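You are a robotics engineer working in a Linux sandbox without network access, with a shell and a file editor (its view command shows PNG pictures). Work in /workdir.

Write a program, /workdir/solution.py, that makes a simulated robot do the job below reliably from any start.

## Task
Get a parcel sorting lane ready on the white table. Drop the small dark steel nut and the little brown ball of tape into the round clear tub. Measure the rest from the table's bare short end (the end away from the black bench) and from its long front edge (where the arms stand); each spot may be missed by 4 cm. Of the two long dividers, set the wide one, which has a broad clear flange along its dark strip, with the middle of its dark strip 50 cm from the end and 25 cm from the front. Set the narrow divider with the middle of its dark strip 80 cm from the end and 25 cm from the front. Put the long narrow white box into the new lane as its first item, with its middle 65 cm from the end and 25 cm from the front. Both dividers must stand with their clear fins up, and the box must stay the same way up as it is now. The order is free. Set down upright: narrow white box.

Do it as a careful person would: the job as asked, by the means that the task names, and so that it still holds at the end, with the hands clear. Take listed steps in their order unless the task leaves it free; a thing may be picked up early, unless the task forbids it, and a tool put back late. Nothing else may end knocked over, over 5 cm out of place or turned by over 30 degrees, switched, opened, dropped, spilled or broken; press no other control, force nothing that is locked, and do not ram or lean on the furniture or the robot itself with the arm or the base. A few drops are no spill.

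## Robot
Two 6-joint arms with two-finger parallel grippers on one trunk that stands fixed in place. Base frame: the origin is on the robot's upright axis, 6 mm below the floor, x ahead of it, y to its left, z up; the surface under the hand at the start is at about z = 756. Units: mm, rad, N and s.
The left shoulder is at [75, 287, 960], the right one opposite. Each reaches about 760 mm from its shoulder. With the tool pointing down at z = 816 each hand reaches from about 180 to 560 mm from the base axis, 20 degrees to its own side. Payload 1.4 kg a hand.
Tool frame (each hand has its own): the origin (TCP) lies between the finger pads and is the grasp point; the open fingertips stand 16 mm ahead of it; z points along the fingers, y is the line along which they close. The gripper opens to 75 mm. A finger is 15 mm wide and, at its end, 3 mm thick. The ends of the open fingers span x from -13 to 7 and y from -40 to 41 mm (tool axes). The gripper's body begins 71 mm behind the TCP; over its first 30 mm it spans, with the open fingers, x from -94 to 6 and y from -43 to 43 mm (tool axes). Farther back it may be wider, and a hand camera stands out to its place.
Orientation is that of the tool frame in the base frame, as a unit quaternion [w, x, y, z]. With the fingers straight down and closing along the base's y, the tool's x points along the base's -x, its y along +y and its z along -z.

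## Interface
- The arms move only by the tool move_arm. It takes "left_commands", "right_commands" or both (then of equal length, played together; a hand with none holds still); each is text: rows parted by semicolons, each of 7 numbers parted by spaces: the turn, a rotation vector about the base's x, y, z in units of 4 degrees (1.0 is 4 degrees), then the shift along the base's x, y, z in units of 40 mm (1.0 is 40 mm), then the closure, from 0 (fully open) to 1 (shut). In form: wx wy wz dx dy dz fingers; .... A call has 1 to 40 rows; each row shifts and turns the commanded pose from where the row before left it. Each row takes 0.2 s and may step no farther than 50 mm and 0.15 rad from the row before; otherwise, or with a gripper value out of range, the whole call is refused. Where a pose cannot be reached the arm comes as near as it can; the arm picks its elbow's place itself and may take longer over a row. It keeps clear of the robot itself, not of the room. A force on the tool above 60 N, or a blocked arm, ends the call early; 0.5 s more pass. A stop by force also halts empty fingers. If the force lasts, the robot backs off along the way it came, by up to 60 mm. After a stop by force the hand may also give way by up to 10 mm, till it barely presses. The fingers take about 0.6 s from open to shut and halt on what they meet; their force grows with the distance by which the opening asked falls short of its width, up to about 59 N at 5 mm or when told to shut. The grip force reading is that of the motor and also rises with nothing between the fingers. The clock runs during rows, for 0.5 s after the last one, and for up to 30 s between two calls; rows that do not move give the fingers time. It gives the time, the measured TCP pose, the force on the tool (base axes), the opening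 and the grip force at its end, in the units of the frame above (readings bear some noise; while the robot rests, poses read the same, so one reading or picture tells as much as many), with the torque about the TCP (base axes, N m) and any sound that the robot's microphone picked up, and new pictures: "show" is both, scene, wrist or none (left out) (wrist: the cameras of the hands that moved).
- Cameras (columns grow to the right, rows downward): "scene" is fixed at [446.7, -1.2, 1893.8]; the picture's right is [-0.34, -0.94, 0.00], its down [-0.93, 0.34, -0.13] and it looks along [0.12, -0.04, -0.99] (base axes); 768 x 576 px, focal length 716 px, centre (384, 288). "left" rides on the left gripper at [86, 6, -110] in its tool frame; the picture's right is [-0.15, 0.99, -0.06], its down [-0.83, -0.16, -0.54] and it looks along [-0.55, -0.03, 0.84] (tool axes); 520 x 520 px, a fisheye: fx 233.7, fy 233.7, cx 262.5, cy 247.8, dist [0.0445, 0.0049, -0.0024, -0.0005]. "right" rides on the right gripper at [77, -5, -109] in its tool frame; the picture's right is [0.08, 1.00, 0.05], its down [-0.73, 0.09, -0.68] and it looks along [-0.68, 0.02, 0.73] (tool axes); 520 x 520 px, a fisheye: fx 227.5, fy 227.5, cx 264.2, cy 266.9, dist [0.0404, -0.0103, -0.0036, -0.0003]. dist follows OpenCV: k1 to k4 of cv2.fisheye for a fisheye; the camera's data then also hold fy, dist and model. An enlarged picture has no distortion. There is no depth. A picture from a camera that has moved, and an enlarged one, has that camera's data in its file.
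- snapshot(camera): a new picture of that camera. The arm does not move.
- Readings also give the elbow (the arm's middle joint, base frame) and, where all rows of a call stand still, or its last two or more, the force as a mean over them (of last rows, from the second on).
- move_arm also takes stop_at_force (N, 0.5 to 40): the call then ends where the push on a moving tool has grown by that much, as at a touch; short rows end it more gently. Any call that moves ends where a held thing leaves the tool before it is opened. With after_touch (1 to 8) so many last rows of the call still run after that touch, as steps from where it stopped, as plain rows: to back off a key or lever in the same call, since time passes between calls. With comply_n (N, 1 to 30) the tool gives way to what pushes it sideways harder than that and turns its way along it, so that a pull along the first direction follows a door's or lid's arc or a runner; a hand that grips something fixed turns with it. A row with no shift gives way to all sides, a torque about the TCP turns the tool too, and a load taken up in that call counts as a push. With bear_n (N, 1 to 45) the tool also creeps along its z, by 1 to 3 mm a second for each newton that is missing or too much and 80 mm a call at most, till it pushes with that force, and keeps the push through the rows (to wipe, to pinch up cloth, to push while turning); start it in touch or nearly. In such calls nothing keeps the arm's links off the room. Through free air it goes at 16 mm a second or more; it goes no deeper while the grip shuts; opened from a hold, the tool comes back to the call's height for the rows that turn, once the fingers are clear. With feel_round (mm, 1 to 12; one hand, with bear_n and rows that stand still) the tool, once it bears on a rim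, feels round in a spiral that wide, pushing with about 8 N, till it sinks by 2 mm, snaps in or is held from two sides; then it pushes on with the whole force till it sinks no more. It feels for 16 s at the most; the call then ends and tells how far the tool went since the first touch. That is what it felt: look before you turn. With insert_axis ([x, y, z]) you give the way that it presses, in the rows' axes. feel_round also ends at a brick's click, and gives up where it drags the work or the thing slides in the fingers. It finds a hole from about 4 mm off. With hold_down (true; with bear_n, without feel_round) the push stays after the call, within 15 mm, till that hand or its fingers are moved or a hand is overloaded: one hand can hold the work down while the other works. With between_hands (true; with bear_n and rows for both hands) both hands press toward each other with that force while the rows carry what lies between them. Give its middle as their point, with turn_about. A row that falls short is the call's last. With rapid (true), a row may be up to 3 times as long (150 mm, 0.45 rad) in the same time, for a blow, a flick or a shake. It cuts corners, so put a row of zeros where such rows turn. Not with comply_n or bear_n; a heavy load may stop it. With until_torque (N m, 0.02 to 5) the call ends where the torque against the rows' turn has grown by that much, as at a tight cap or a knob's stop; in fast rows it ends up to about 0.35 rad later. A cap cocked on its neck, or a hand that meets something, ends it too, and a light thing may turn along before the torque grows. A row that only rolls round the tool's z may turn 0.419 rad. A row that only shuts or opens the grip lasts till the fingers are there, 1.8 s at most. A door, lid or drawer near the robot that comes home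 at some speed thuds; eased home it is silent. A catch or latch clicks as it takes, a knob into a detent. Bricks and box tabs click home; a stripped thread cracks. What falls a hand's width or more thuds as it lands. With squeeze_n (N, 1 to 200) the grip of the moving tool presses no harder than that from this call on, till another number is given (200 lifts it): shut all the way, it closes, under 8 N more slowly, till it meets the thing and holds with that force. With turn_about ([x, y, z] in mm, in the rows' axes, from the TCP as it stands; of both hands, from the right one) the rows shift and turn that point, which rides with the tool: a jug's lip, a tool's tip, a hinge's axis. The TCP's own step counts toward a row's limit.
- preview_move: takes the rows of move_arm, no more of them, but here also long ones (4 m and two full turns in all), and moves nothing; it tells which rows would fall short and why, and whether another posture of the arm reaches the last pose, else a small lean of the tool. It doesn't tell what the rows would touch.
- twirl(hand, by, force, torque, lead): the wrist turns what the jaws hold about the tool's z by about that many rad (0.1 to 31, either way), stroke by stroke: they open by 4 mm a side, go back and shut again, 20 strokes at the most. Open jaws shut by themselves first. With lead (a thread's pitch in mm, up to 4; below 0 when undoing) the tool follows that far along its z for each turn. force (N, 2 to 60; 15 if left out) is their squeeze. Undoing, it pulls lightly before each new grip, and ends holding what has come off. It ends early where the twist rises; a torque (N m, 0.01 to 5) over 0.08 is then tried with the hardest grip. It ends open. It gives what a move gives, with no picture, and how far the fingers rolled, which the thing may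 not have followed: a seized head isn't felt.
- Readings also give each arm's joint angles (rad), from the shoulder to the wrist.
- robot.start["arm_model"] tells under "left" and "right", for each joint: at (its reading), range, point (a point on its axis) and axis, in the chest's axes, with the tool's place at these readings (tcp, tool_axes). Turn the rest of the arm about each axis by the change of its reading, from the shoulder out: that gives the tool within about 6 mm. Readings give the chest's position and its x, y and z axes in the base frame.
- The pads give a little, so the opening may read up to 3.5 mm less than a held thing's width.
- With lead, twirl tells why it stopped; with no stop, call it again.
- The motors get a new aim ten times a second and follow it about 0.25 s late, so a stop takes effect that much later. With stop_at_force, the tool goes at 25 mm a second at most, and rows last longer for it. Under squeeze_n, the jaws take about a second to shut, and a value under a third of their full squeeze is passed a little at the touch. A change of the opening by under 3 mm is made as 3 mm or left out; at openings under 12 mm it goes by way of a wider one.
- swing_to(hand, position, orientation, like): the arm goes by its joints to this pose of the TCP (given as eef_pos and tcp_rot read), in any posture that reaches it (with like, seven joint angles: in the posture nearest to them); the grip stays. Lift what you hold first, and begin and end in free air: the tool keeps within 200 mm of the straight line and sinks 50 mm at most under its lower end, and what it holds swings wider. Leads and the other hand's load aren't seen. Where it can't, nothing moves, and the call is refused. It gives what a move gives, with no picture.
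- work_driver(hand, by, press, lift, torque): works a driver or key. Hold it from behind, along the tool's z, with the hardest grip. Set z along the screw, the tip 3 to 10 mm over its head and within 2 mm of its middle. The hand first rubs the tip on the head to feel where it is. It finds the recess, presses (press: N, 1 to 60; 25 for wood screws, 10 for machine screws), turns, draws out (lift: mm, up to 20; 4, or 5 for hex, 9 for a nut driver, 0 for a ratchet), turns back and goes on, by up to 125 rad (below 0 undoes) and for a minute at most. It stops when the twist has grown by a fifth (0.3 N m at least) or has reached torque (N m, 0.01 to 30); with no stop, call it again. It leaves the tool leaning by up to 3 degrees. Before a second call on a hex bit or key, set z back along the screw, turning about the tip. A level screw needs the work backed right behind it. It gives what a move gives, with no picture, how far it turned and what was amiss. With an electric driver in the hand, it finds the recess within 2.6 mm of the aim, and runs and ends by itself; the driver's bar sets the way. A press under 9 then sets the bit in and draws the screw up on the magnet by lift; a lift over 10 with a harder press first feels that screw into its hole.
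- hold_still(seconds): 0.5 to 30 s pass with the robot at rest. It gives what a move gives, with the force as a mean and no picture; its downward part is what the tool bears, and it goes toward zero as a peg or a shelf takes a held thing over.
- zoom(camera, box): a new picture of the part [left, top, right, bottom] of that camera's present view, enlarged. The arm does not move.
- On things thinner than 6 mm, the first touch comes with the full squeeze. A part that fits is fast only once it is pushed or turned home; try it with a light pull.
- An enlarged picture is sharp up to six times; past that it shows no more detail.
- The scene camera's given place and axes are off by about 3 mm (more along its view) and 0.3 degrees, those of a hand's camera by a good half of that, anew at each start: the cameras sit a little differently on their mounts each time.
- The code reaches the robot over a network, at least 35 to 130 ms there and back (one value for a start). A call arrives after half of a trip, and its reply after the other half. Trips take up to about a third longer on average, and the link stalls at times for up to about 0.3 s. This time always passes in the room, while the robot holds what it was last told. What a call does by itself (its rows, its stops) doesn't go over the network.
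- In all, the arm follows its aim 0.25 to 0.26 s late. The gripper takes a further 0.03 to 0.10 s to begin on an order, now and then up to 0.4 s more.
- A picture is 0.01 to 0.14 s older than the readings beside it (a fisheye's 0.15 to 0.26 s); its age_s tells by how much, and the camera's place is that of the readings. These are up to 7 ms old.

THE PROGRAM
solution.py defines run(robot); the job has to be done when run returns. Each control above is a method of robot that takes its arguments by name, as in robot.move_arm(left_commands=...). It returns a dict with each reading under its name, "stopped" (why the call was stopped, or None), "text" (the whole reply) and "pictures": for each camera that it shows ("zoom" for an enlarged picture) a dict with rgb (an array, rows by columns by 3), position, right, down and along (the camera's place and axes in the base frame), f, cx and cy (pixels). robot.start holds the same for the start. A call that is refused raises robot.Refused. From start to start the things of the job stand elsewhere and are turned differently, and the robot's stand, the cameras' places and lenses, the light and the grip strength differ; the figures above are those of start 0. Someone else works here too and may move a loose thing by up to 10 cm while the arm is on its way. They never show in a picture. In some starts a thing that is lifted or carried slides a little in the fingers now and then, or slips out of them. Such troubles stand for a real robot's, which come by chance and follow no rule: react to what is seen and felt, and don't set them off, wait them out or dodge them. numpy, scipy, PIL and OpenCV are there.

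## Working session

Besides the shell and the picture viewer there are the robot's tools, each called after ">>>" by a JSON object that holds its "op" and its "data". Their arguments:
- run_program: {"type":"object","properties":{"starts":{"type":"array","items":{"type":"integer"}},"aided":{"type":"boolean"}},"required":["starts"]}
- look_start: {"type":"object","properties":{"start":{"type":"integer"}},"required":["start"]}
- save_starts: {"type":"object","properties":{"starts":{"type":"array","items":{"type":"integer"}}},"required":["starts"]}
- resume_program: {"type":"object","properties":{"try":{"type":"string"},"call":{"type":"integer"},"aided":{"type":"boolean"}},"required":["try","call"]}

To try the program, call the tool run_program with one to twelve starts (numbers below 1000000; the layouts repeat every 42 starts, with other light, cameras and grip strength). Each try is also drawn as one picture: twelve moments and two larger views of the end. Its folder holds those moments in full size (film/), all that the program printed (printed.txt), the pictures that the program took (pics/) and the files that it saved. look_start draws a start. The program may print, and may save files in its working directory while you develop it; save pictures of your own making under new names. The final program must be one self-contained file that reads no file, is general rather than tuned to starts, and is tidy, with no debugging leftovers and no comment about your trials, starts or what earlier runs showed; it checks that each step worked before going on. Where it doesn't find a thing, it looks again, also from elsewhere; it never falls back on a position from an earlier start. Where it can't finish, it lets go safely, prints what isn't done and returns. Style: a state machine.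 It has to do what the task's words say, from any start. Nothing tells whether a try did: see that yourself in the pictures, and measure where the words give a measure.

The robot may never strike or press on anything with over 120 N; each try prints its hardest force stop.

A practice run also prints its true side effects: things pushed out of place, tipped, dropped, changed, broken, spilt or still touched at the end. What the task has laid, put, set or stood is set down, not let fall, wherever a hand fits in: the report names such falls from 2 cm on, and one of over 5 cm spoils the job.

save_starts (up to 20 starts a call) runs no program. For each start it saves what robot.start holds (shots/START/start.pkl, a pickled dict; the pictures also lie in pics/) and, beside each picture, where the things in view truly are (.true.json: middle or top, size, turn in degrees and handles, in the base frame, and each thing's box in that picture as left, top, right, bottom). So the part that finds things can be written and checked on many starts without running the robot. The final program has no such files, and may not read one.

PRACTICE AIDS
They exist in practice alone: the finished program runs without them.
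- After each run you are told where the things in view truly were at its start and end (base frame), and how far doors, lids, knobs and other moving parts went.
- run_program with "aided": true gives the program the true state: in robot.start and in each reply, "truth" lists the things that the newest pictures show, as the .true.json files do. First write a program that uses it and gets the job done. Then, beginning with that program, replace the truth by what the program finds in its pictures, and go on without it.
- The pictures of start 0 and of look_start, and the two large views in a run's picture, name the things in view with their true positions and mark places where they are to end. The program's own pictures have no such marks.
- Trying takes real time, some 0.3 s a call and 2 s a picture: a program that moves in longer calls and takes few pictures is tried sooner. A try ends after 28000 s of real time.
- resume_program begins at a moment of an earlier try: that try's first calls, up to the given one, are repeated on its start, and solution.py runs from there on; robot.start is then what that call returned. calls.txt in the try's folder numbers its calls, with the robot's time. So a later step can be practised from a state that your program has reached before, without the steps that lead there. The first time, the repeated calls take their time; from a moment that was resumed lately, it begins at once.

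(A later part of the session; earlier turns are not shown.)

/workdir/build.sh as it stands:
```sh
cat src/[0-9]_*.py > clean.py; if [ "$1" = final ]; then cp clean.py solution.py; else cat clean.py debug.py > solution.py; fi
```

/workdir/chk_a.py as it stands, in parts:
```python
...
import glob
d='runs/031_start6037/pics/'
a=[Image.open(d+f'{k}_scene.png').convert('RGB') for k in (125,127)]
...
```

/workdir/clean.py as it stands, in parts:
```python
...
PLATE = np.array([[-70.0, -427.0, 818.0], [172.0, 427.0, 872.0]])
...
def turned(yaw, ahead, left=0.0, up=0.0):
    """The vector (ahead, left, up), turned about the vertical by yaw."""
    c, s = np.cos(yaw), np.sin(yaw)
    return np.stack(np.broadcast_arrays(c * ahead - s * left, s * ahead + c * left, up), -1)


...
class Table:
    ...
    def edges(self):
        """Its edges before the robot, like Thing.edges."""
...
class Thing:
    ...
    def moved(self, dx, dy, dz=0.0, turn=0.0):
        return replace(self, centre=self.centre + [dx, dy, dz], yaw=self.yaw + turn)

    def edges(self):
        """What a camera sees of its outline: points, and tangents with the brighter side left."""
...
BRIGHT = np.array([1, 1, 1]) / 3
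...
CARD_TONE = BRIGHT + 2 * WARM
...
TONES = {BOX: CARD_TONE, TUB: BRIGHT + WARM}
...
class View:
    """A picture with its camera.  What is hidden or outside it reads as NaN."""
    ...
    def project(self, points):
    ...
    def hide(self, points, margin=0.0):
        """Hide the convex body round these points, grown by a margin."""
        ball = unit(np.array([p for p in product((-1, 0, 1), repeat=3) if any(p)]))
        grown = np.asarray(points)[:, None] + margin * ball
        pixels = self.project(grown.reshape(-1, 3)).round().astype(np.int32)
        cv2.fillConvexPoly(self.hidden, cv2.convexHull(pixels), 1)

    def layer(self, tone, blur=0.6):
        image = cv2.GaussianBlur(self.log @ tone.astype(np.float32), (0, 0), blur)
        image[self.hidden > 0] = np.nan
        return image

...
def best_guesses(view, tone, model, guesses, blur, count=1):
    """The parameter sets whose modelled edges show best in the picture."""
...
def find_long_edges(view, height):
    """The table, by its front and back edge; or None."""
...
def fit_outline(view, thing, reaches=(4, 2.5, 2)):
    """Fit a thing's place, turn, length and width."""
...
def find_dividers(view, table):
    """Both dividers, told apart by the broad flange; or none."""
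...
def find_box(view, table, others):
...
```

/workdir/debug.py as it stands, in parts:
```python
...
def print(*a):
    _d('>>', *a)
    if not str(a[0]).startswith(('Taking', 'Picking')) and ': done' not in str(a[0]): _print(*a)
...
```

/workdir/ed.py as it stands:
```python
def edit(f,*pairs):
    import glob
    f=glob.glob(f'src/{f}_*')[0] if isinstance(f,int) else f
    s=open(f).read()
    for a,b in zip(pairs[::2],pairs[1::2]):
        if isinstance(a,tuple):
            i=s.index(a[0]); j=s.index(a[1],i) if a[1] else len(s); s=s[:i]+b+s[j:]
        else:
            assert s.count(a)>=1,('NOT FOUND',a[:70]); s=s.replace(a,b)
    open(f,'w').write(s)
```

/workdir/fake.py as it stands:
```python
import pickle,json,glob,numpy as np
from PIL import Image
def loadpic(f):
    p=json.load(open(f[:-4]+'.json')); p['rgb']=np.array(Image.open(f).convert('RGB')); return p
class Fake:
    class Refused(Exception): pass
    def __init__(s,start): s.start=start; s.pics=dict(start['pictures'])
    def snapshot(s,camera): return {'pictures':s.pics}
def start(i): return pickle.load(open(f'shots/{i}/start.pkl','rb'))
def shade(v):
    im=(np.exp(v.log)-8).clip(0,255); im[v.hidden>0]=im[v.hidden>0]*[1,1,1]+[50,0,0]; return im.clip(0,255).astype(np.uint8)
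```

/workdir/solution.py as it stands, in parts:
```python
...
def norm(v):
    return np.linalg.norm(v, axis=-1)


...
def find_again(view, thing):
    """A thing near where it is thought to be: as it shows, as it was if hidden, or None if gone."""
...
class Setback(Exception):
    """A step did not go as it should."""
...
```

View /tmp/pair.png

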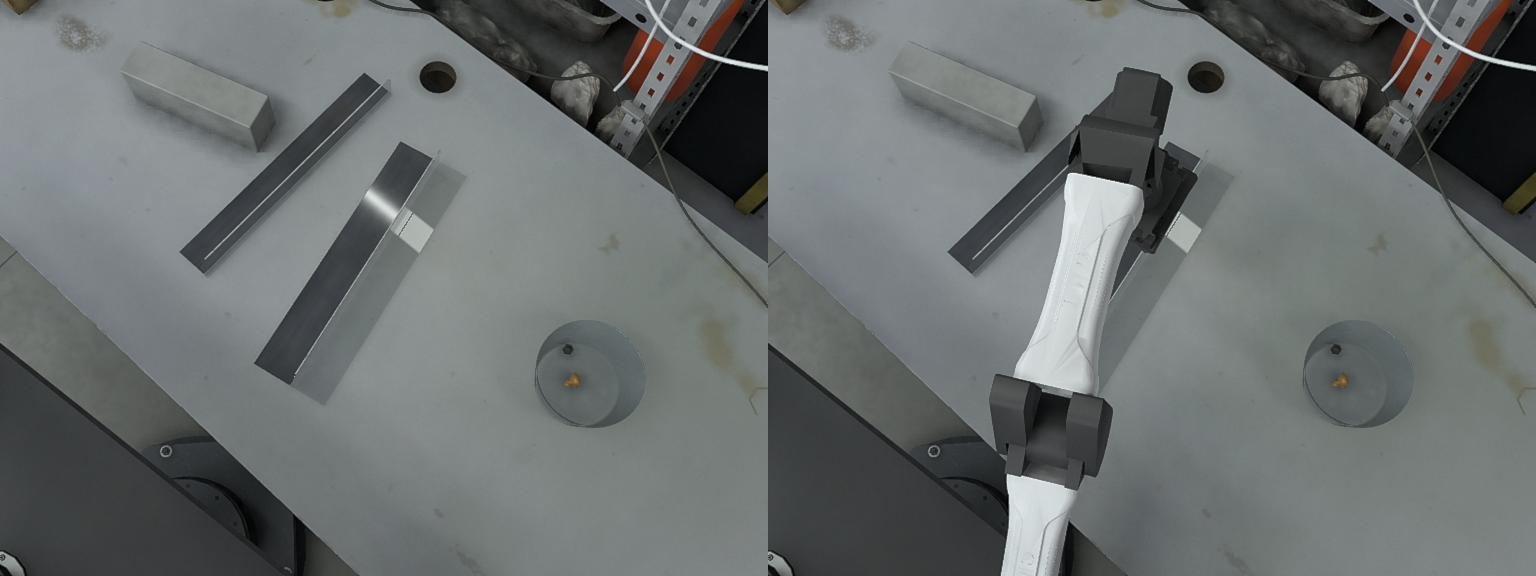

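View /tmp/tub.png

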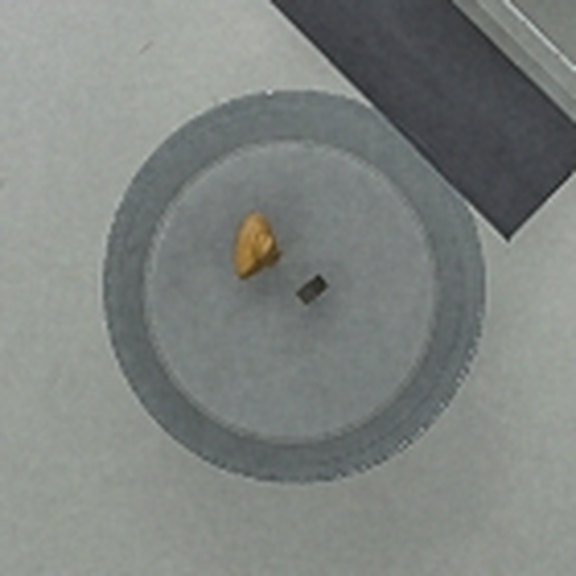

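```bash
cd /workdir && cat > chk_b.py <<'E'
from clean import *
from fake import loadpic
from PIL import Image
d='runs/031_start6037/pics/'
def V(k):
    v=View(loadpic(d+f'{k:03d}_scene.png')); v.hide(list(product(*PLATE.T)), 6); v.hide([[0, 0, 0], [0, 0, 1700]], 55); return v
v=V(125)
t=find_long_edges(v,740.)
ds=find_dividers(v,t)
b=find_box(v,t,ds)
print(b)
for k in (24,31,54,57,86,88,125,127,129,131):
    v=V(k)
    b=find_box(v,t,ds)
    for reach in (120,12):
        shifts = [turned(b.yaw, *shift) for shift in product(range(-reach, reach + 1, 4), range(-12, 13, 4))]
        shift = best_guesses(v, TONES.get(b.name, BRIGHT), lambda x: b.moved(*x).edges(), shifts, 1.2)[0]
        found, fit = fit_outline(v, b.moved(*shift))
        ends = abs(found.edges()[1] @ turned(found.yaw, 1)) < 0.5
        print(k,reach,b.centre.round(),round(b.length),round(b.width),shift.round(),found.centre.round(),round(found.length),round(found.width),round(fit.support,2),fit.matched[ends].sum(),fit.seen[ends].sum())
v=V(125); b=find_box(v,t,ds)
im=loadpic(d+'125_scene.png')['rgb'][20:170,100:300]; im=cv2.resize(im,None,fx=5,fy=5,interpolation=cv2.INTER_CUBIC)
L=v.layer(CARD_TONE)[20:170,100:300]; L=cv2.resize(((L-np.median(L))*400+128).clip(0,255).astype(np.uint8),None,fx=5,fy=5,interpolation=cv2.INTER_CUBIC); L=np.dstack([L]*3).copy()
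for p in v.project(b.edges()[0]):
    q=tuple(map(int,((p-[100,20]+0.5)*5)))
    cv2.circle(im,q,2,(255,0,0),-1)
Image.fromarray(np.hstack([im,L])).save('/tmp/pair.png')
E
python chk_b.py
```

```text
Thing(name='white box', centre=array([601.78771153, 243.0586769 , 740.        ]), yaw=np.float64(1.7561943549340646), length=np.float64(200.15023594413904), width=np.float64(55.8767733294652), height=85, hollow=False)
24 120 [602. 243. 740.] 200 56 [-0.  0.  0.] [602. 243. 740.] 200 56 0.88 10 20
24 12 [602. 243. 740.] 200 56 [-0.  0.  0.] [602. 243. 740.] 200 56 0.88 10 20
31 120 [602. 243. 740.] 200 56 [-0.  0.  0.] [602. 243. 740.] 200 56 0.88 10 20
31 12 [602. 243. 740.] 200 56 [-0.  0.  0.] [602. 243. 740.] 200 56 0.88 10 20
54 120 [602. 243. 740.] 200 56 [-0.  0.  0.] [602. 243. 740.] 200 56 0.88 10 20
54 12 [602. 243. 740.] 200 56 [-0.  0.  0.] [602. 243. 740.] 200 56 0.88 10 20
57 120 [602. 243. 740.] 200 56 [-0.  0.  0.] [602. 243. 740.] 200 56 0.88 10 20
57 12 [602. 243. 740.] 200 56 [-0.  0.  0.] [602. 243. 740.] 200 56 0.88 10 20
86 120 [602. 243. 740.] 200 56 [-0.  0.  0.] [602. 243. 740.] 200 56 0.88 10 20
86 12 [602. 243. 740.] 200 56 [-0.  0.  0.] [602. 243. 740.] 200 56 0.88 10 20
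88 120 [602. 243. 740.] 200 56 [-0.  0.  0.] [602. 243. 740.] 200 56 0.88 10 20
88 12 [602. 243. 740.] 200 56 [-0.  0.  0.] [602. 243. 740.] 200 56 0.88 10 20
125 120 [602. 243. 740.] 200 56 [-0.  0.  0.] [602. 243. 740.] 200 56 0.88 10 20
125 12 [602. 243. 740.] 200 56 [-0.  0.  0.] [602. 243. 740.] 200 56 0.88 10 20
127 120 [602. 243. 740.] 200 56 [-0.  0.  0.] [602. 243. 740.] 200 56 0.88 10 20
127 12 [602. 243. 740.] 200 56 [-0.  0.  0.] [602. 243. 740.] 200 56 0.88 10 20
129 120 [602. 243. 740.] 200 56 [-0.  0.  0.] [602. 243. 740.] 200 56 0.88 10 20
129 12 [602. 243. 740.] 200 56 [-0.  0.  0.] [602. 243. 740.] 200 56 0.88 10 20
131 120 [602. 243. 740.] 200 56 [-0.  0.  0.] [602. 243. 740.] 200 56 0.88 10 20
131 12 [602. 243. 740.] 200 56 [-0.  0.  0.] [602. 243. 740.] 200 56 0.88 10 20
```

View /tmp/pair.png

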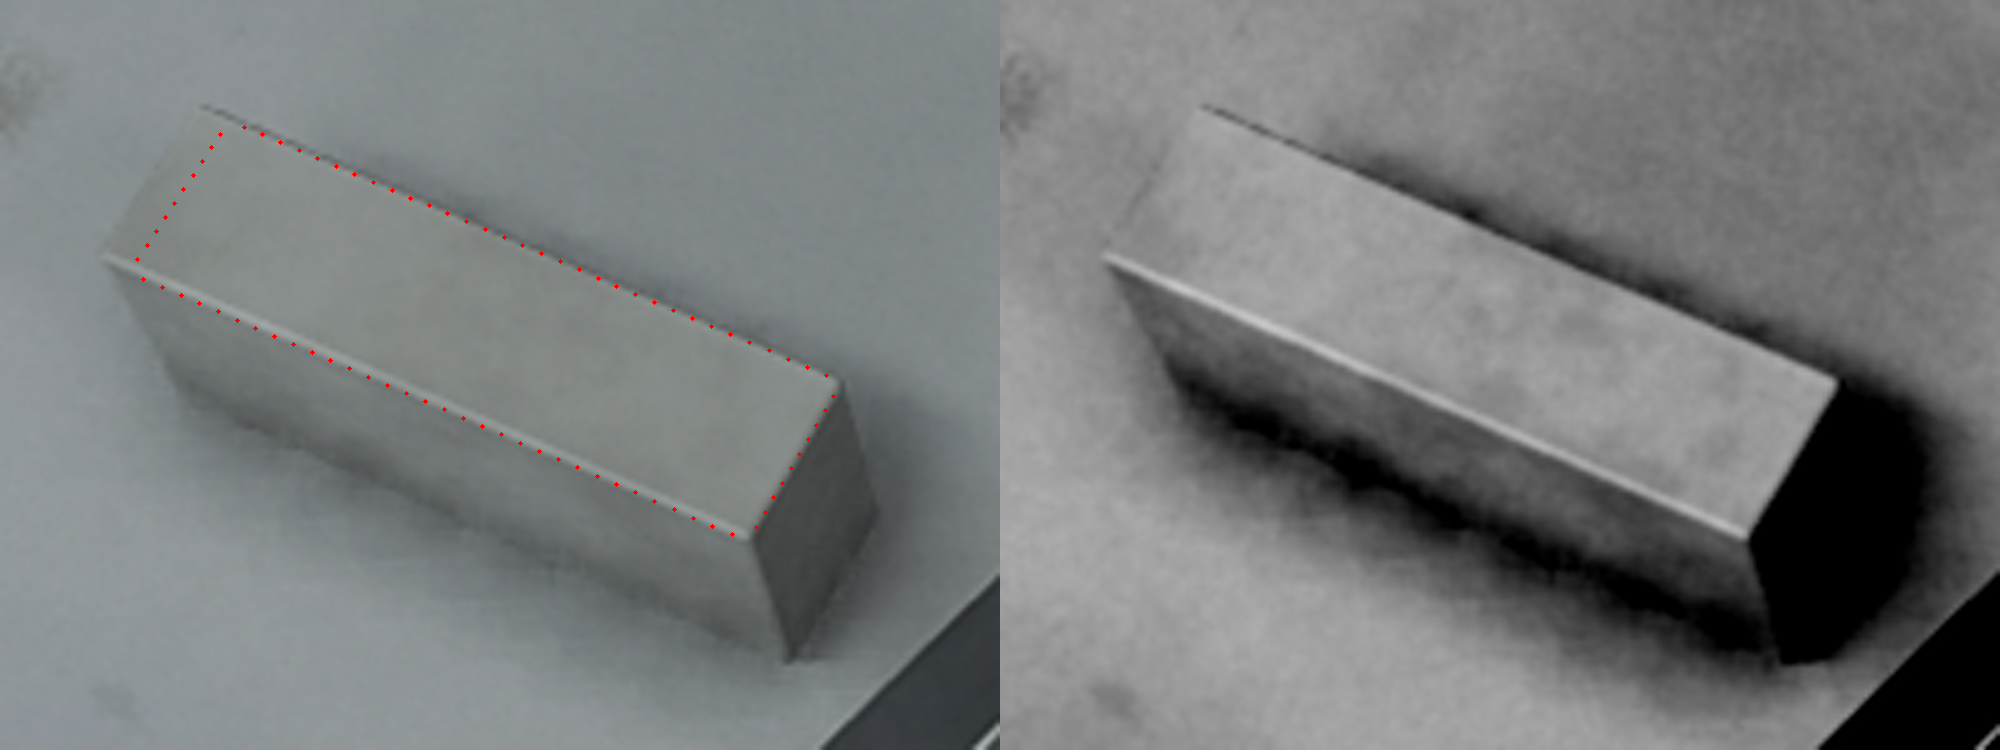

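```bash
cd /workdir && cat > e1.py <<'E'
from ed import edit
edit(5,
'''        self.tries = dict.fromkeys(''',
'''        self.doubted = []                   # places that a thing seemed to have left
        self.tries = dict.fromkeys(''',
'''            thing = self.things[name]
            found = find_again(view, thing)
''',
'''            thing = self.things[name]
            if any(norm(thing.centre - place) < 5 for place in self.doubted):
                continue    # it was there after all: it shows badly with the arm so near
            found = find_again(view, thing)
''',
'''                raise Setback(f"the {name} is not where it was")''',
'''                self.doubted.append(thing.centre)
                raise Setback(f"the {name} is not where it was")''',
'''        self.tried[self.name].clear()
''',
'''        self.tried[self.name].clear()
        self.doubted.clear()
''')
E
python e1.py && sh build.sh final && diff final_031.py solution.py; awk 'length>100' solution.py | wc -l
```

```text
1342a1343
>         self.doubted = []                   # places that a thing seemed to have left
1501a1503,1504
>             if any(norm(thing.centre - place) < 5 for place in self.doubted):
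>                 continue    # it was there after all: it shows badly with the arm so near
1504a1508
>                 self.doubted.append(thing.centre)
1606a1611
>         self.doubted.clear()
0
```

>>> {"op": "run_program", "data": {"starts": [6037]}}

```text
start 6037: the program ran to its end; ended at 451 s after 290 calls; force stops 0; side effects: none; picture: runs/032_start6037/film.png
truly, at the start (base frame, mm): steel nut middle [561.0, -308.0, 743.0], turned 130.0 degrees; clear tub middle [579.0, -421.0, 778.0], turned -7.0 degrees; tape wad middle [453.0, -259.0, 750.0], turned 50.0 degrees; wide lane divider middle [545.0, -85.0, 764.0], turned -85.0 degrees; third lane top [514.0, -295.0, 740.0], turned -95.0 degrees; narrow white box middle [605.0, 262.0, 780.0], turned -170.0 degrees; second lane edge top [458.0, -149.0, 740.0], turned -95.0 degrees; lane divider middle [602.0, 96.0, 764.0], turned -96.0 degrees; second lane top [581.0, -20.0, 740.0], turned -95.0 degrees
truly, at the end (base frame, mm): steel nut middle [590.0, -423.0, 747.0], turned -13.0 degrees; clear tub middle [579.0, -421.0, 778.0], turned -7.0 degrees; tape wad middle [571.0, -429.0, 754.0], turned 98.0 degrees; wide lane divider middle [462.0, -285.0, 764.0], turned -95.0 degrees; third lane top [514.0, -295.0, 740.0], turned -95.0 degrees; narrow white box middle [488.0, -123.0, 780.0], turned -95.0 degrees; second lane edge top [458.0, -149.0, 740.0], turned -95.0 degrees; lane divider middle [498.0, 15.0, 764.0], turned -95.0 degrees; second lane top [581.0, -20.0, 740.0], turned -95.0 degrees
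Looking for the table's bare end
Taking the steel nut with the right hand.
PINCH: the hand's camera does not see the steel nut
Taking the steel nut with the right hand.
Taking the ball of tape with the right hand.
Taking the wide divider with the right hand.
GRASP: the white box is not where it was
Taking the wide divider with the right hand.
Taking the wide divider with the right hand.
Taking the white box with the left hand.
Taking the white box with the right hand.
Taking the white box with the right hand.
Taking the narrow divider with the left hand.
steel nut: done
ball of tape: done
wide divider: done, 16 mm from its spot
white box: done, 2 mm from its spot
narrow divider: done, 10 mm from its spot
```

>>> {"op": "run_program", "data": {"starts": [8400,8401,8402,8403,8404,8405,8406,8407,8408,8409,8410,8411]}}

```text
start 8400: the program ran to its end; ended at 298 s after 183 calls; force stops 0; side effects: none; picture: runs/033_start8400/film.png
truly, at the start (base frame, mm): steel nut middle [530.0, -275.0, 759.0], turned -64.0 degrees; clear tub middle [661.0, -491.0, 794.0], turned 81.0 degrees; tape wad middle [618.0, -149.0, 765.0], turned 118.0 degrees; wide lane divider middle [617.0, 56.0, 780.0], turned -92.0 degrees; third lane top [548.0, -247.0, 756.0], turned -93.0 degrees; narrow white box middle [670.0, 325.0, 801.0], turned -90.0 degrees; second lane edge top [485.0, -104.0, 756.0], turned -93.0 degrees; lane divider middle [621.0, 148.0, 780.0], turned -93.0 degrees; second lane top [602.0, 31.0, 756.0], turned -93.0 degrees
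truly, at the end (base frame, mm): steel nut middle [614.0, -474.0, 763.0], turned -103.0 degrees; clear tub middle [661.0, -491.0, 794.0], turned 81.0 degrees; tape wad middle [679.0, -501.0, 769.0], turned -6.0 degrees; wide lane divider middle [494.0, -258.0, 780.0], turned -93.0 degrees; third lane top [548.0, -247.0, 756.0], turned -93.0 degrees; narrow white box middle [507.0, -81.0, 801.0], turned -93.0 degrees; second lane edge top [485.0, -104.0, 756.0], turned -93.0 degrees; lane divider middle [513.0, 69.0, 780.0], turned -93.0 degrees; second lane top [602.0, 31.0, 756.0], turned -93.0 degrees
Taking the steel nut with the right hand.
Taking the ball of tape with the right hand.
Taking the wide divider with the right hand.
Taking the white box with the left hand.
Taking the narrow divider with the left hand.
steel nut: done
ball of tape: done
wide divider: done, 6 mm from its spot
white box: done, 6 mm from its spot
narrow divider: done, 9 mm from its spot

start 8401: the program ran to its end; ended at 378 s after 230 calls; force stops 0; side effects: none; picture: runs/033_start8401/film.png
truly, at the start (base frame, mm): steel nut middle [278.0, -186.0, 747.0], turned 173.0 degrees; clear tub middle [428.0, -449.0, 779.0], turned -34.0 degrees; tape wad middle [351.0, -262.0, 752.0], turned 121.0 degrees; wide lane divider middle [376.0, 47.0, 767.0], turned -90.0 degrees; third lane top [512.0, -261.0, 743.0], turned -91.0 degrees; narrow white box middle [512.0, 318.0, 788.0], turned -2.0 degrees; second lane edge top [443.0, -120.0, 743.0], turned -91.0 degrees; lane divider middle [377.0, 139.0, 767.0], turned -91.0 degrees; second lane top [555.0, 19.0, 743.0], turned -91.0 degrees
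truly, at the end (base frame, mm): steel nut middle [416.0, -445.0, 750.0], turned 28.0 degrees; clear tub middle [429.0, -449.0, 779.0], turned -34.0 degrees; tape wad middle [445.0, -450.0, 755.0], turned 29.0 degrees; wide lane divider middle [462.0, -280.0, 767.0], turned -91.0 degrees; third lane top [512.0, -261.0, 743.0], turned -91.0 degrees; narrow white box middle [457.0, -100.0, 788.0], turned 89.0 degrees; lane divider middle [462.0, 56.0, 767.0], turned -92.0 degrees; second lane top [555.0, 19.0, 743.0], turned -91.0 degrees
Taking the steel nut with the right hand.
Taking the ball of tape with the right hand.
Taking the wide divider with the right hand.
CARRY: the right arm was stopped in row 5 (right hand): the held thing left the tool; the commanded pose is now the measured one
Taking the wide divider with the right hand.
Taking the narrow divider with the left hand.
Taking the white box with the left hand.
Taking the narrow divider with the left hand.
steel nut: done
ball of tape: done
wide divider: done, 14 mm from its spot
white box: done, 10 mm from its spot
narrow divider: done, 3 mm from its spot

start 8402: the program ran to its end; ended at 344 s after 225 calls; force stops 0; side effects: none; picture: runs/033_start8402/film.png
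truly, at the start (base frame, mm): steel nut middle [417.0, -223.0, 758.0], turned 174.0 degrees; clear tub middle [457.0, -397.0, 791.0], turned 157.0 degrees; tape wad middle [477.0, -181.0, 764.0], turned 155.0 degrees; wide lane divider middle [394.0, 74.0, 778.0], turned -90.0 degrees; third lane top [529.0, -232.0, 754.0], turned -90.0 degrees; narrow white box middle [483.0, 266.0, 795.0], turned -78.0 degrees; second lane edge top [459.0, -92.0, 754.0], turned -90.0 degrees; lane divider middle [394.0, 166.0, 778.0], turned -90.0 degrees; second lane top [570.0, 48.0, 754.0], turned -90.0 degrees
truly, at the end (base frame, mm): steel nut middle [455.0, -402.0, 762.0], turned 168.0 degrees; clear tub middle [458.0, -397.0, 791.0], turned 157.0 degrees; tape wad middle [491.0, -394.0, 769.0], turned 75.0 degrees; wide lane divider middle [489.0, -248.0, 778.0], turned -90.0 degrees; third lane top [529.0, -232.0, 754.0], turned -90.0 degrees; narrow white box middle [473.0, -74.0, 795.0], turned -91.0 degrees; lane divider middle [474.0, 77.0, 778.0], turned -90.0 degrees; second lane top [570.0, 48.0, 754.0], turned -90.0 degrees
Taking the steel nut with the right hand.
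Taking the ball of tape with the right hand.
Taking the wide divider with the right hand.
Taking the narrow divider with the left hand.
Taking the white box with the left hand.
Taking the narrow divider with the left hand.
steel nut: done
ball of tape: done
wide divider: done, 16 mm from its spot
white box: done, 6 mm from its spot
narrow divider: done, 3 mm from its spot

start 8403: the program ran to its end; ended at 360 s after 218 calls; force stops 0; side effects: none; picture: runs/033_start8403/film.png
truly, at the start (base frame, mm): clear tub middle [631.0, -422.0, 792.0], turned -108.0 degrees; tape wad middle [409.0, -158.0, 765.0], turned -86.0 degrees; wide lane divider middle [486.0, 85.0, 779.0], turned -98.0 degrees; third lane top [570.0, -161.0, 756.0], turned -86.0 degrees; narrow white box middle [641.0, 343.0, 797.0], turned 92.0 degrees; second lane edge top [491.0, -26.0, 756.0], turned -86.0 degrees; lane divider middle [527.0, 235.0, 779.0], turned -86.0 degrees; second lane top [591.0, 122.0, 756.0], turned -86.0 degrees
truly, at the end (base frame, mm): steel nut middle [600.0, -404.0, 762.0], turned -113.0 degrees; clear tub middle [631.0, -422.0, 792.0], turned -107.0 degrees; tape wad middle [662.0, -418.0, 769.0], turned 8.0 degrees; wide lane divider middle [514.0, -162.0, 779.0], turned -86.0 degrees; third lane top [570.0, -161.0, 756.0], turned -86.0 degrees; narrow white box middle [504.0, 2.0, 797.0], turned 94.0 degrees; lane divider middle [494.0, 153.0, 779.0], turned -86.0 degrees; second lane top [591.0, 122.0, 756.0], turned -86.0 degrees
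Taking the steel nut with the right hand.
Taking the ball of tape with the right hand.
Taking the wide divider with the right hand.
Taking the narrow divider with the left hand.
Taking the white box with the left hand.
Taking the narrow divider with the left hand.
steel nut: done
ball of tape: done
wide divider: done, 9 mm from its spot
white box: done, 2 mm from its spot
narrow divider: done, 2 mm from its spot

start 8404: the program ran to its end; ended at 367 s after 225 calls; force stops 0; side effects: none; picture: runs/033_start8404/film.png
truly, at the start (base frame, mm): steel nut middle [555.0, -358.0, 760.0], turned 15.0 degrees; clear tub middle [567.0, -561.0, 794.0], turned 47.0 degrees; tape wad middle [507.0, -311.0, 766.0], turned -37.0 degrees; wide lane divider middle [589.0, 9.0, 780.0], turned -95.0 degrees; third lane top [491.0, -289.0, 757.0], turned -96.0 degrees; narrow white box middle [544.0, 264.0, 796.0], turned -167.0 degrees; second lane edge top [435.0, -143.0, 757.0], turned -96.0 degrees; lane divider middle [598.0, 100.0, 780.0], turned -96.0 degrees; second lane top [558.0, -14.0, 757.0], turned -96.0 degrees
truly, at the end (base frame, mm): steel nut middle [579.0, -582.0, 767.0], turned -140.0 degrees; clear tub middle [567.0, -561.0, 794.0], turned 47.0 degrees; tape wad middle [581.0, -557.0, 769.0], turned -120.0 degrees; wide lane divider middle [445.0, -299.0, 780.0], turned -96.0 degrees; third lane top [491.0, -289.0, 757.0], turned -96.0 degrees; narrow white box middle [455.0, -115.0, 796.0], turned -96.0 degrees; second lane edge top [435.0, -143.0, 757.0], turned -96.0 degrees; lane divider middle [475.0, 39.0, 780.0], turned -96.0 degrees; second lane top [558.0, -14.0, 757.0], turned -96.0 degrees
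Taking the steel nut with the right hand.
Taking the ball of tape with the right hand.
Taking the wide divider with the right hand.
Taking the white box with the left hand.
Taking the white box with the right hand.
Taking the narrow divider with the left hand.
steel nut: done
ball of tape: done
wide divider: done, 13 mm from its spot
white box: done, 2 mm from its spot
narrow divider: done, 7 mm from its spot

start 8405: the program ran to its end; ended at 343 s after 202 calls; force stops 0; side effects: none; picture: runs/033_start8405/film.png
truly, at the start (base frame, mm): clear tub middle [572.0, -514.0, 787.0], turned -79.0 degrees; tape wad middle [439.0, -288.0, 756.0], turned 139.0 degrees; wide lane divider middle [586.0, 14.0, 770.0], turned -92.0 degrees; third lane top [503.0, -260.0, 746.0], turned -94.0 degrees; narrow white box middle [550.0, 295.0, 792.0], turned -54.0 degrees; second lane edge top [442.0, -116.0, 746.0], turned -94.0 degrees; lane divider middle [582.0, 133.0, 770.0], turned -94.0 degrees; second lane top [560.0, 17.0, 746.0], turned -94.0 degrees
truly, at the end (base frame, mm): steel nut middle [612.0, -530.0, 754.0], turned 127.0 degrees; clear tub middle [572.0, -514.0, 787.0], turned -79.0 degrees; tape wad middle [603.0, -500.0, 759.0], turned 134.0 degrees; wide lane divider middle [454.0, -246.0, 770.0], turned -93.0 degrees; third lane top [503.0, -260.0, 746.0], turned -94.0 degrees; narrow white box middle [473.0, -70.0, 792.0], turned -94.0 degrees; second lane edge top [442.0, -116.0, 746.0], turned -94.0 degrees; lane divider middle [482.0, 72.0, 770.0], turned -93.0 degrees; second lane top [560.0, 17.0, 746.0], turned -94.0 degrees
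Taking the steel nut with the right hand.
Taking the ball of tape with the right hand.
Taking the wide divider with the right hand.
Taking the white box with the left hand.
CARRY: the left arm was stopped in row 6 (left hand): the held thing left the tool; the commanded pose is now the measured one
Taking the white box with the left hand.
Taking the narrow divider with the left hand.
steel nut: done
ball of tape: done
wide divider: done, 10 mm from its spot
white box: done, 10 mm from its spot
narrow divider: done, 10 mm from its spot

start 8406: the program ran to its end; ended at 297 s after 171 calls; force stops 0; side effects: none; picture: runs/033_start8406/film.png
truly, at the start (base frame, mm): clear tub middle [549.0, -431.0, 794.0], turned -171.0 degrees; tape wad middle [374.0, -121.0, 766.0], turned -4.0 degrees; wide lane divider middle [562.0, 27.0, 780.0], turned 107.0 degrees; third lane top [527.0, -189.0, 757.0], turned -87.0 degrees; narrow white box middle [650.0, 329.0, 800.0], turned 90.0 degrees; second lane edge top [451.0, -53.0, 757.0], turned -87.0 degrees; lane divider middle [521.0, 209.0, 780.0], turned -88.0 degrees; second lane top [554.0, 92.0, 757.0], turned -87.0 degrees
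truly, at the end (base frame, mm): steel nut middle [548.0, -450.0, 764.0], turned -104.0 degrees; clear tub middle [549.0, -431.0, 794.0], turned -171.0 degrees; tape wad middle [552.0, -426.0, 770.0], turned -89.0 degrees; wide lane divider middle [470.0, -142.0, 780.0], turned 92.0 degrees; third lane top [527.0, -189.0, 757.0], turned -87.0 degrees; narrow white box middle [470.0, -23.0, 800.0], turned 92.0 degrees; second lane edge top [451.0, -53.0, 757.0], turned -87.0 degrees; lane divider middle [458.0, 129.0, 780.0], turned -88.0 degrees; second lane top [554.0, 92.0, 757.0], turned -87.0 degrees
Taking the steel nut with the right hand.
Taking the ball of tape with the right hand.
Taking the wide divider with the right hand.
Taking the white box with the left hand.
Taking the narrow divider with the left hand.
steel nut: done
ball of tape: done
wide divider: done, 3 mm from its spot
white box: done, 5 mm from its spot
narrow divider: done, 2 mm from its spot

start 8407: the program ran to its end; ended at 745 s after 472 calls; force stops 0; side effects: none; picture: runs/033_start8407/film.png
truly, at the start (base frame, mm): clear tub middle [691.0, -356.0, 783.0], turned 171.0 degrees; tape wad middle [516.0, -140.0, 754.0], turned 147.0 degrees; wide lane divider middle [543.0, 66.0, 767.0], turned -71.0 degrees; third lane top [561.0, -167.0, 743.0], turned -86.0 degrees; narrow white box middle [662.0, 391.0, 786.0], turned 16.0 degrees; second lane edge top [481.0, -32.0, 743.0], turned -86.0 degrees; lane divider middle [587.0, 234.0, 767.0], turned -86.0 degrees; second lane top [580.0, 115.0, 743.0], turned -86.0 degrees
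truly, at the end (base frame, mm): steel nut middle [659.0, -362.0, 751.0], turned -64.0 degrees; clear tub middle [691.0, -357.0, 783.0], turned 171.0 degrees; tape wad middle [711.0, -387.0, 757.0], turned 66.0 degrees; wide lane divider middle [514.0, -167.0, 767.0], turned -85.0 degrees; third lane top [561.0, -167.0, 743.0], turned -86.0 degrees; narrow white box middle [499.0, 0.0, 786.0], turned 94.0 degrees; second lane edge top [481.0, -32.0, 743.0], turned -86.0 degrees; lane divider middle [462.0, 147.0, 767.0], turned -86.0 degrees; second lane top [580.0, 115.0, 743.0], turned -86.0 degrees
Taking the steel nut with the right hand.
PINCH: the white box is not where it was
Taking the steel nut with the right hand.
Taking the ball of tape with the right hand.
Taking the wide divider with the right hand.
Taking the white box with the left hand.
Taking the white box with the left hand.
Taking the white box with the right hand.
Taking the narrow divider with the left hand.
Taking the narrow divider with the left hand.
Taking the narrow divider with the left hand.
GRASP: the narrow divider is not where it was
Taking the narrow divider with the left hand.
Taking the narrow divider with the left hand.
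Taking the narrow divider with the left hand.
Taking the narrow divider with the left hand.
GRASP: the narrow divider is not where it was
Taking the narrow divider with the left hand.
Taking the narrow divider with the left hand.
Taking the narrow divider with the left hand.
steel nut: done
ball of tape: done
wide divider: done, 12 mm from its spot
white box: done, 3 mm from its spot
narrow divider: done, 13 mm from its spot

start 8408: the program ran to its end; ended at 298 s after 175 calls; force stops 0; side effects: none; picture: runs/033_start8408/film.png
truly, at the start (base frame, mm): steel nut middle [568.0, -152.0, 751.0], turned -142.0 degrees; clear tub middle [555.0, -425.0, 784.0], turned -157.0 degrees; tape wad middle [563.0, -279.0, 757.0], turned 22.0 degrees; wide lane divider middle [524.0, 77.0, 771.0], turned -90.0 degrees; third lane top [466.0, -228.0, 748.0], turned -91.0 degrees; narrow white box middle [452.0, 339.0, 789.0], turned 57.0 degrees; second lane edge top [398.0, -86.0, 748.0], turned -91.0 degrees; lane divider middle [525.0, 169.0, 771.0], turned -91.0 degrees; second lane top [511.0, 52.0, 748.0], turned -91.0 degrees
truly, at the end (base frame, mm): steel nut middle [570.0, -423.0, 755.0], turned -175.0 degrees; clear tub middle [555.0, -425.0, 784.0], turned -157.0 degrees; tape wad middle [520.0, -438.0, 762.0], turned 35.0 degrees; wide lane divider middle [415.0, -237.0, 771.0], turned -91.0 degrees; third lane top [466.0, -228.0, 748.0], turned -91.0 degrees; narrow white box middle [422.0, -43.0, 789.0], turned 88.0 degrees; second lane edge top [398.0, -86.0, 748.0], turned -91.0 degrees; lane divider middle [422.0, 99.0, 771.0], turned -91.0 degrees; second lane top [511.0, 52.0, 748.0], turned -91.0 degrees
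Taking the steel nut with the right hand.
Taking the ball of tape with the right hand.
DROP: the right arm was stopped in row 3 (right hand): the held thing left the tool; the commanded pose is now the measured one
Taking the wide divider with the right hand.
Taking the white box with the left hand.
Taking the narrow divider with the left hand.
steel nut: done
ball of tape: done
wide divider: done, 7 mm from its spot
white box: done, 12 mm from its spot
narrow divider: done, 6 mm from its spot

start 8409: the program ran to its end; ended at 238 s after 121 calls; force stops 0; side effects: none; picture: runs/033_start8409/film.png
truly, at the start (base frame, mm): steel nut middle [468.0, 211.0, 747.0], turned -139.0 degrees; clear tub middle [528.0, 3.0, 784.0], turned 105.0 degrees; tape wad middle [375.0, 205.0, 754.0], turned -95.0 degrees; wide lane divider middle [253.0, 373.0, 767.0], turned -50.0 degrees; third lane top [538.0, 211.0, 744.0], turned -51.0 degrees; narrow white box middle [51.0, 575.0, 787.0], turned 143.0 degrees; second lane edge top [395.0, 274.0, 744.0], turned -51.0 degrees; lane divider middle [195.0, 444.0, 767.0], turned -51.0 degrees; second lane top [392.0, 452.0, 744.0], turned -51.0 degrees
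truly, at the end (base frame, mm): steel nut middle [557.0, -5.0, 755.0], turned -25.0 degrees; clear tub middle [528.0, 3.0, 784.0], turned 105.0 degrees; tape wad middle [530.0, 0.0, 759.0], turned -105.0 degrees; wide lane divider middle [253.0, 373.0, 767.0], turned -50.0 degrees; third lane top [538.0, 211.0, 744.0], turned -51.0 degrees; narrow white box middle [51.0, 575.0, 787.0], turned 143.0 degrees; second lane edge top [395.0, 274.0, 744.0], turned -51.0 degrees; lane divider middle [195.0, 444.0, 767.0], turned -51.0 degrees; second lane top [392.0, 452.0, 744.0], turned -51.0 degrees
Looking for the table's bare end
Looking for the table's bare end
Looking for the table's bare end
Taking the steel nut with the left hand.
Taking the ball of tape with the left hand.
steel nut: done
ball of tape: done
wide divider: NOT DONE
white box: NOT DONE
narrow divider: NOT DONE

start 8410: the program ran to its end; ended at 360 s after 219 calls; force stops 0; side effects: none; picture: runs/033_start8410/film.png
truly, at the start (base frame, mm): clear tub middle [567.0, -443.0, 782.0], turned 154.0 degrees; tape wad middle [453.0, -267.0, 752.0], turned -86.0 degrees; wide lane divider middle [653.0, 25.0, 766.0], turned -98.0 degrees; third lane top [533.0, -233.0, 742.0], turned -96.0 degrees; narrow white box middle [692.0, 317.0, 787.0], turned -115.0 degrees; second lane edge top [478.0, -87.0, 742.0], turned -96.0 degrees; lane divider middle [632.0, 157.0, 766.0], turned -96.0 degrees; second lane top [601.0, 42.0, 742.0], turned -96.0 degrees
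truly, at the end (base frame, mm): steel nut middle [564.0, -441.0, 753.0], turned -113.0 degrees; clear tub middle [567.0, -443.0, 782.0], turned 154.0 degrees; tape wad middle [600.0, -440.0, 752.0], turned -113.0 degrees; wide lane divider middle [492.0, -228.0, 766.0], turned -95.0 degrees; third lane top [533.0, -233.0, 742.0], turned -96.0 degrees; narrow white box middle [502.0, -55.0, 787.0], turned -95.0 degrees; second lane edge top [478.0, -87.0, 742.0], turned -96.0 degrees; lane divider middle [516.0, 92.0, 766.0], turned -95.0 degrees; second lane top [601.0, 42.0, 742.0], turned -96.0 degrees
Taking the steel nut with the right hand.
Taking the ball of tape with the right hand.
Taking the wide divider with the right hand.
Taking the white box with the left hand.
Taking the white box with the right hand.
Taking the narrow divider with the left hand.
GRASP: the narrow divider is not where it was
Taking the narrow divider with the left hand.
steel nut: done
ball of tape: done
wide divider: done, 11 mm from its spot
white box: done, 3 mm from its spot
narrow divider: done, 3 mm from its spot

start 8411: the program ran to its end; ended at 357 s after 212 calls; force stops 0; side effects: none; picture: runs/033_start8411/film.png
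truly, at the start (base frame, mm): steel nut middle [485.0, -202.0, 745.0], turned 23.0 degrees; clear tub middle [605.0, -457.0, 781.0], turned -122.0 degrees; tape wad middle [393.0, -162.0, 751.0], turned -147.0 degrees; wide lane divider middle [385.0, 69.0, 765.0], turned -86.0 degrees; third lane top [550.0, -229.0, 742.0], turned -87.0 degrees; narrow white box middle [410.0, 295.0, 782.0], turned 61.0 degrees; second lane edge top [473.0, -92.0, 742.0], turned -87.0 degrees; lane divider middle [380.0, 161.0, 765.0], turned -87.0 degrees; second lane top [576.0, 53.0, 742.0], turned -87.0 degrees
truly, at the end (base frame, mm): steel nut middle [577.0, -447.0, 749.0], turned 68.0 degrees; clear tub middle [605.0, -457.0, 781.0], turned -122.0 degrees; tape wad middle [639.0, -448.0, 756.0], turned -106.0 degrees; wide lane divider middle [496.0, -232.0, 765.0], turned -87.0 degrees; third lane top [550.0, -229.0, 742.0], turned -87.0 degrees; narrow white box middle [487.0, -55.0, 782.0], turned 92.0 degrees; second lane edge top [473.0, -92.0, 742.0], turned -87.0 degrees; lane divider middle [482.0, 92.0, 765.0], turned -88.0 degrees; second lane top [576.0, 53.0, 742.0], turned -87.0 degrees
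Taking the steel nut with the right hand.
Taking the ball of tape with the right hand.
Taking the wide divider with the right hand.
Taking the narrow divider with the left hand.
Taking the white box with the left hand.
Taking the narrow divider with the left hand.
steel nut: done
ball of tape: done
wide divider: done, 4 mm from its spot
white box: done, 3 mm from its spot
narrow divider: done, 3 mm from its spot
```

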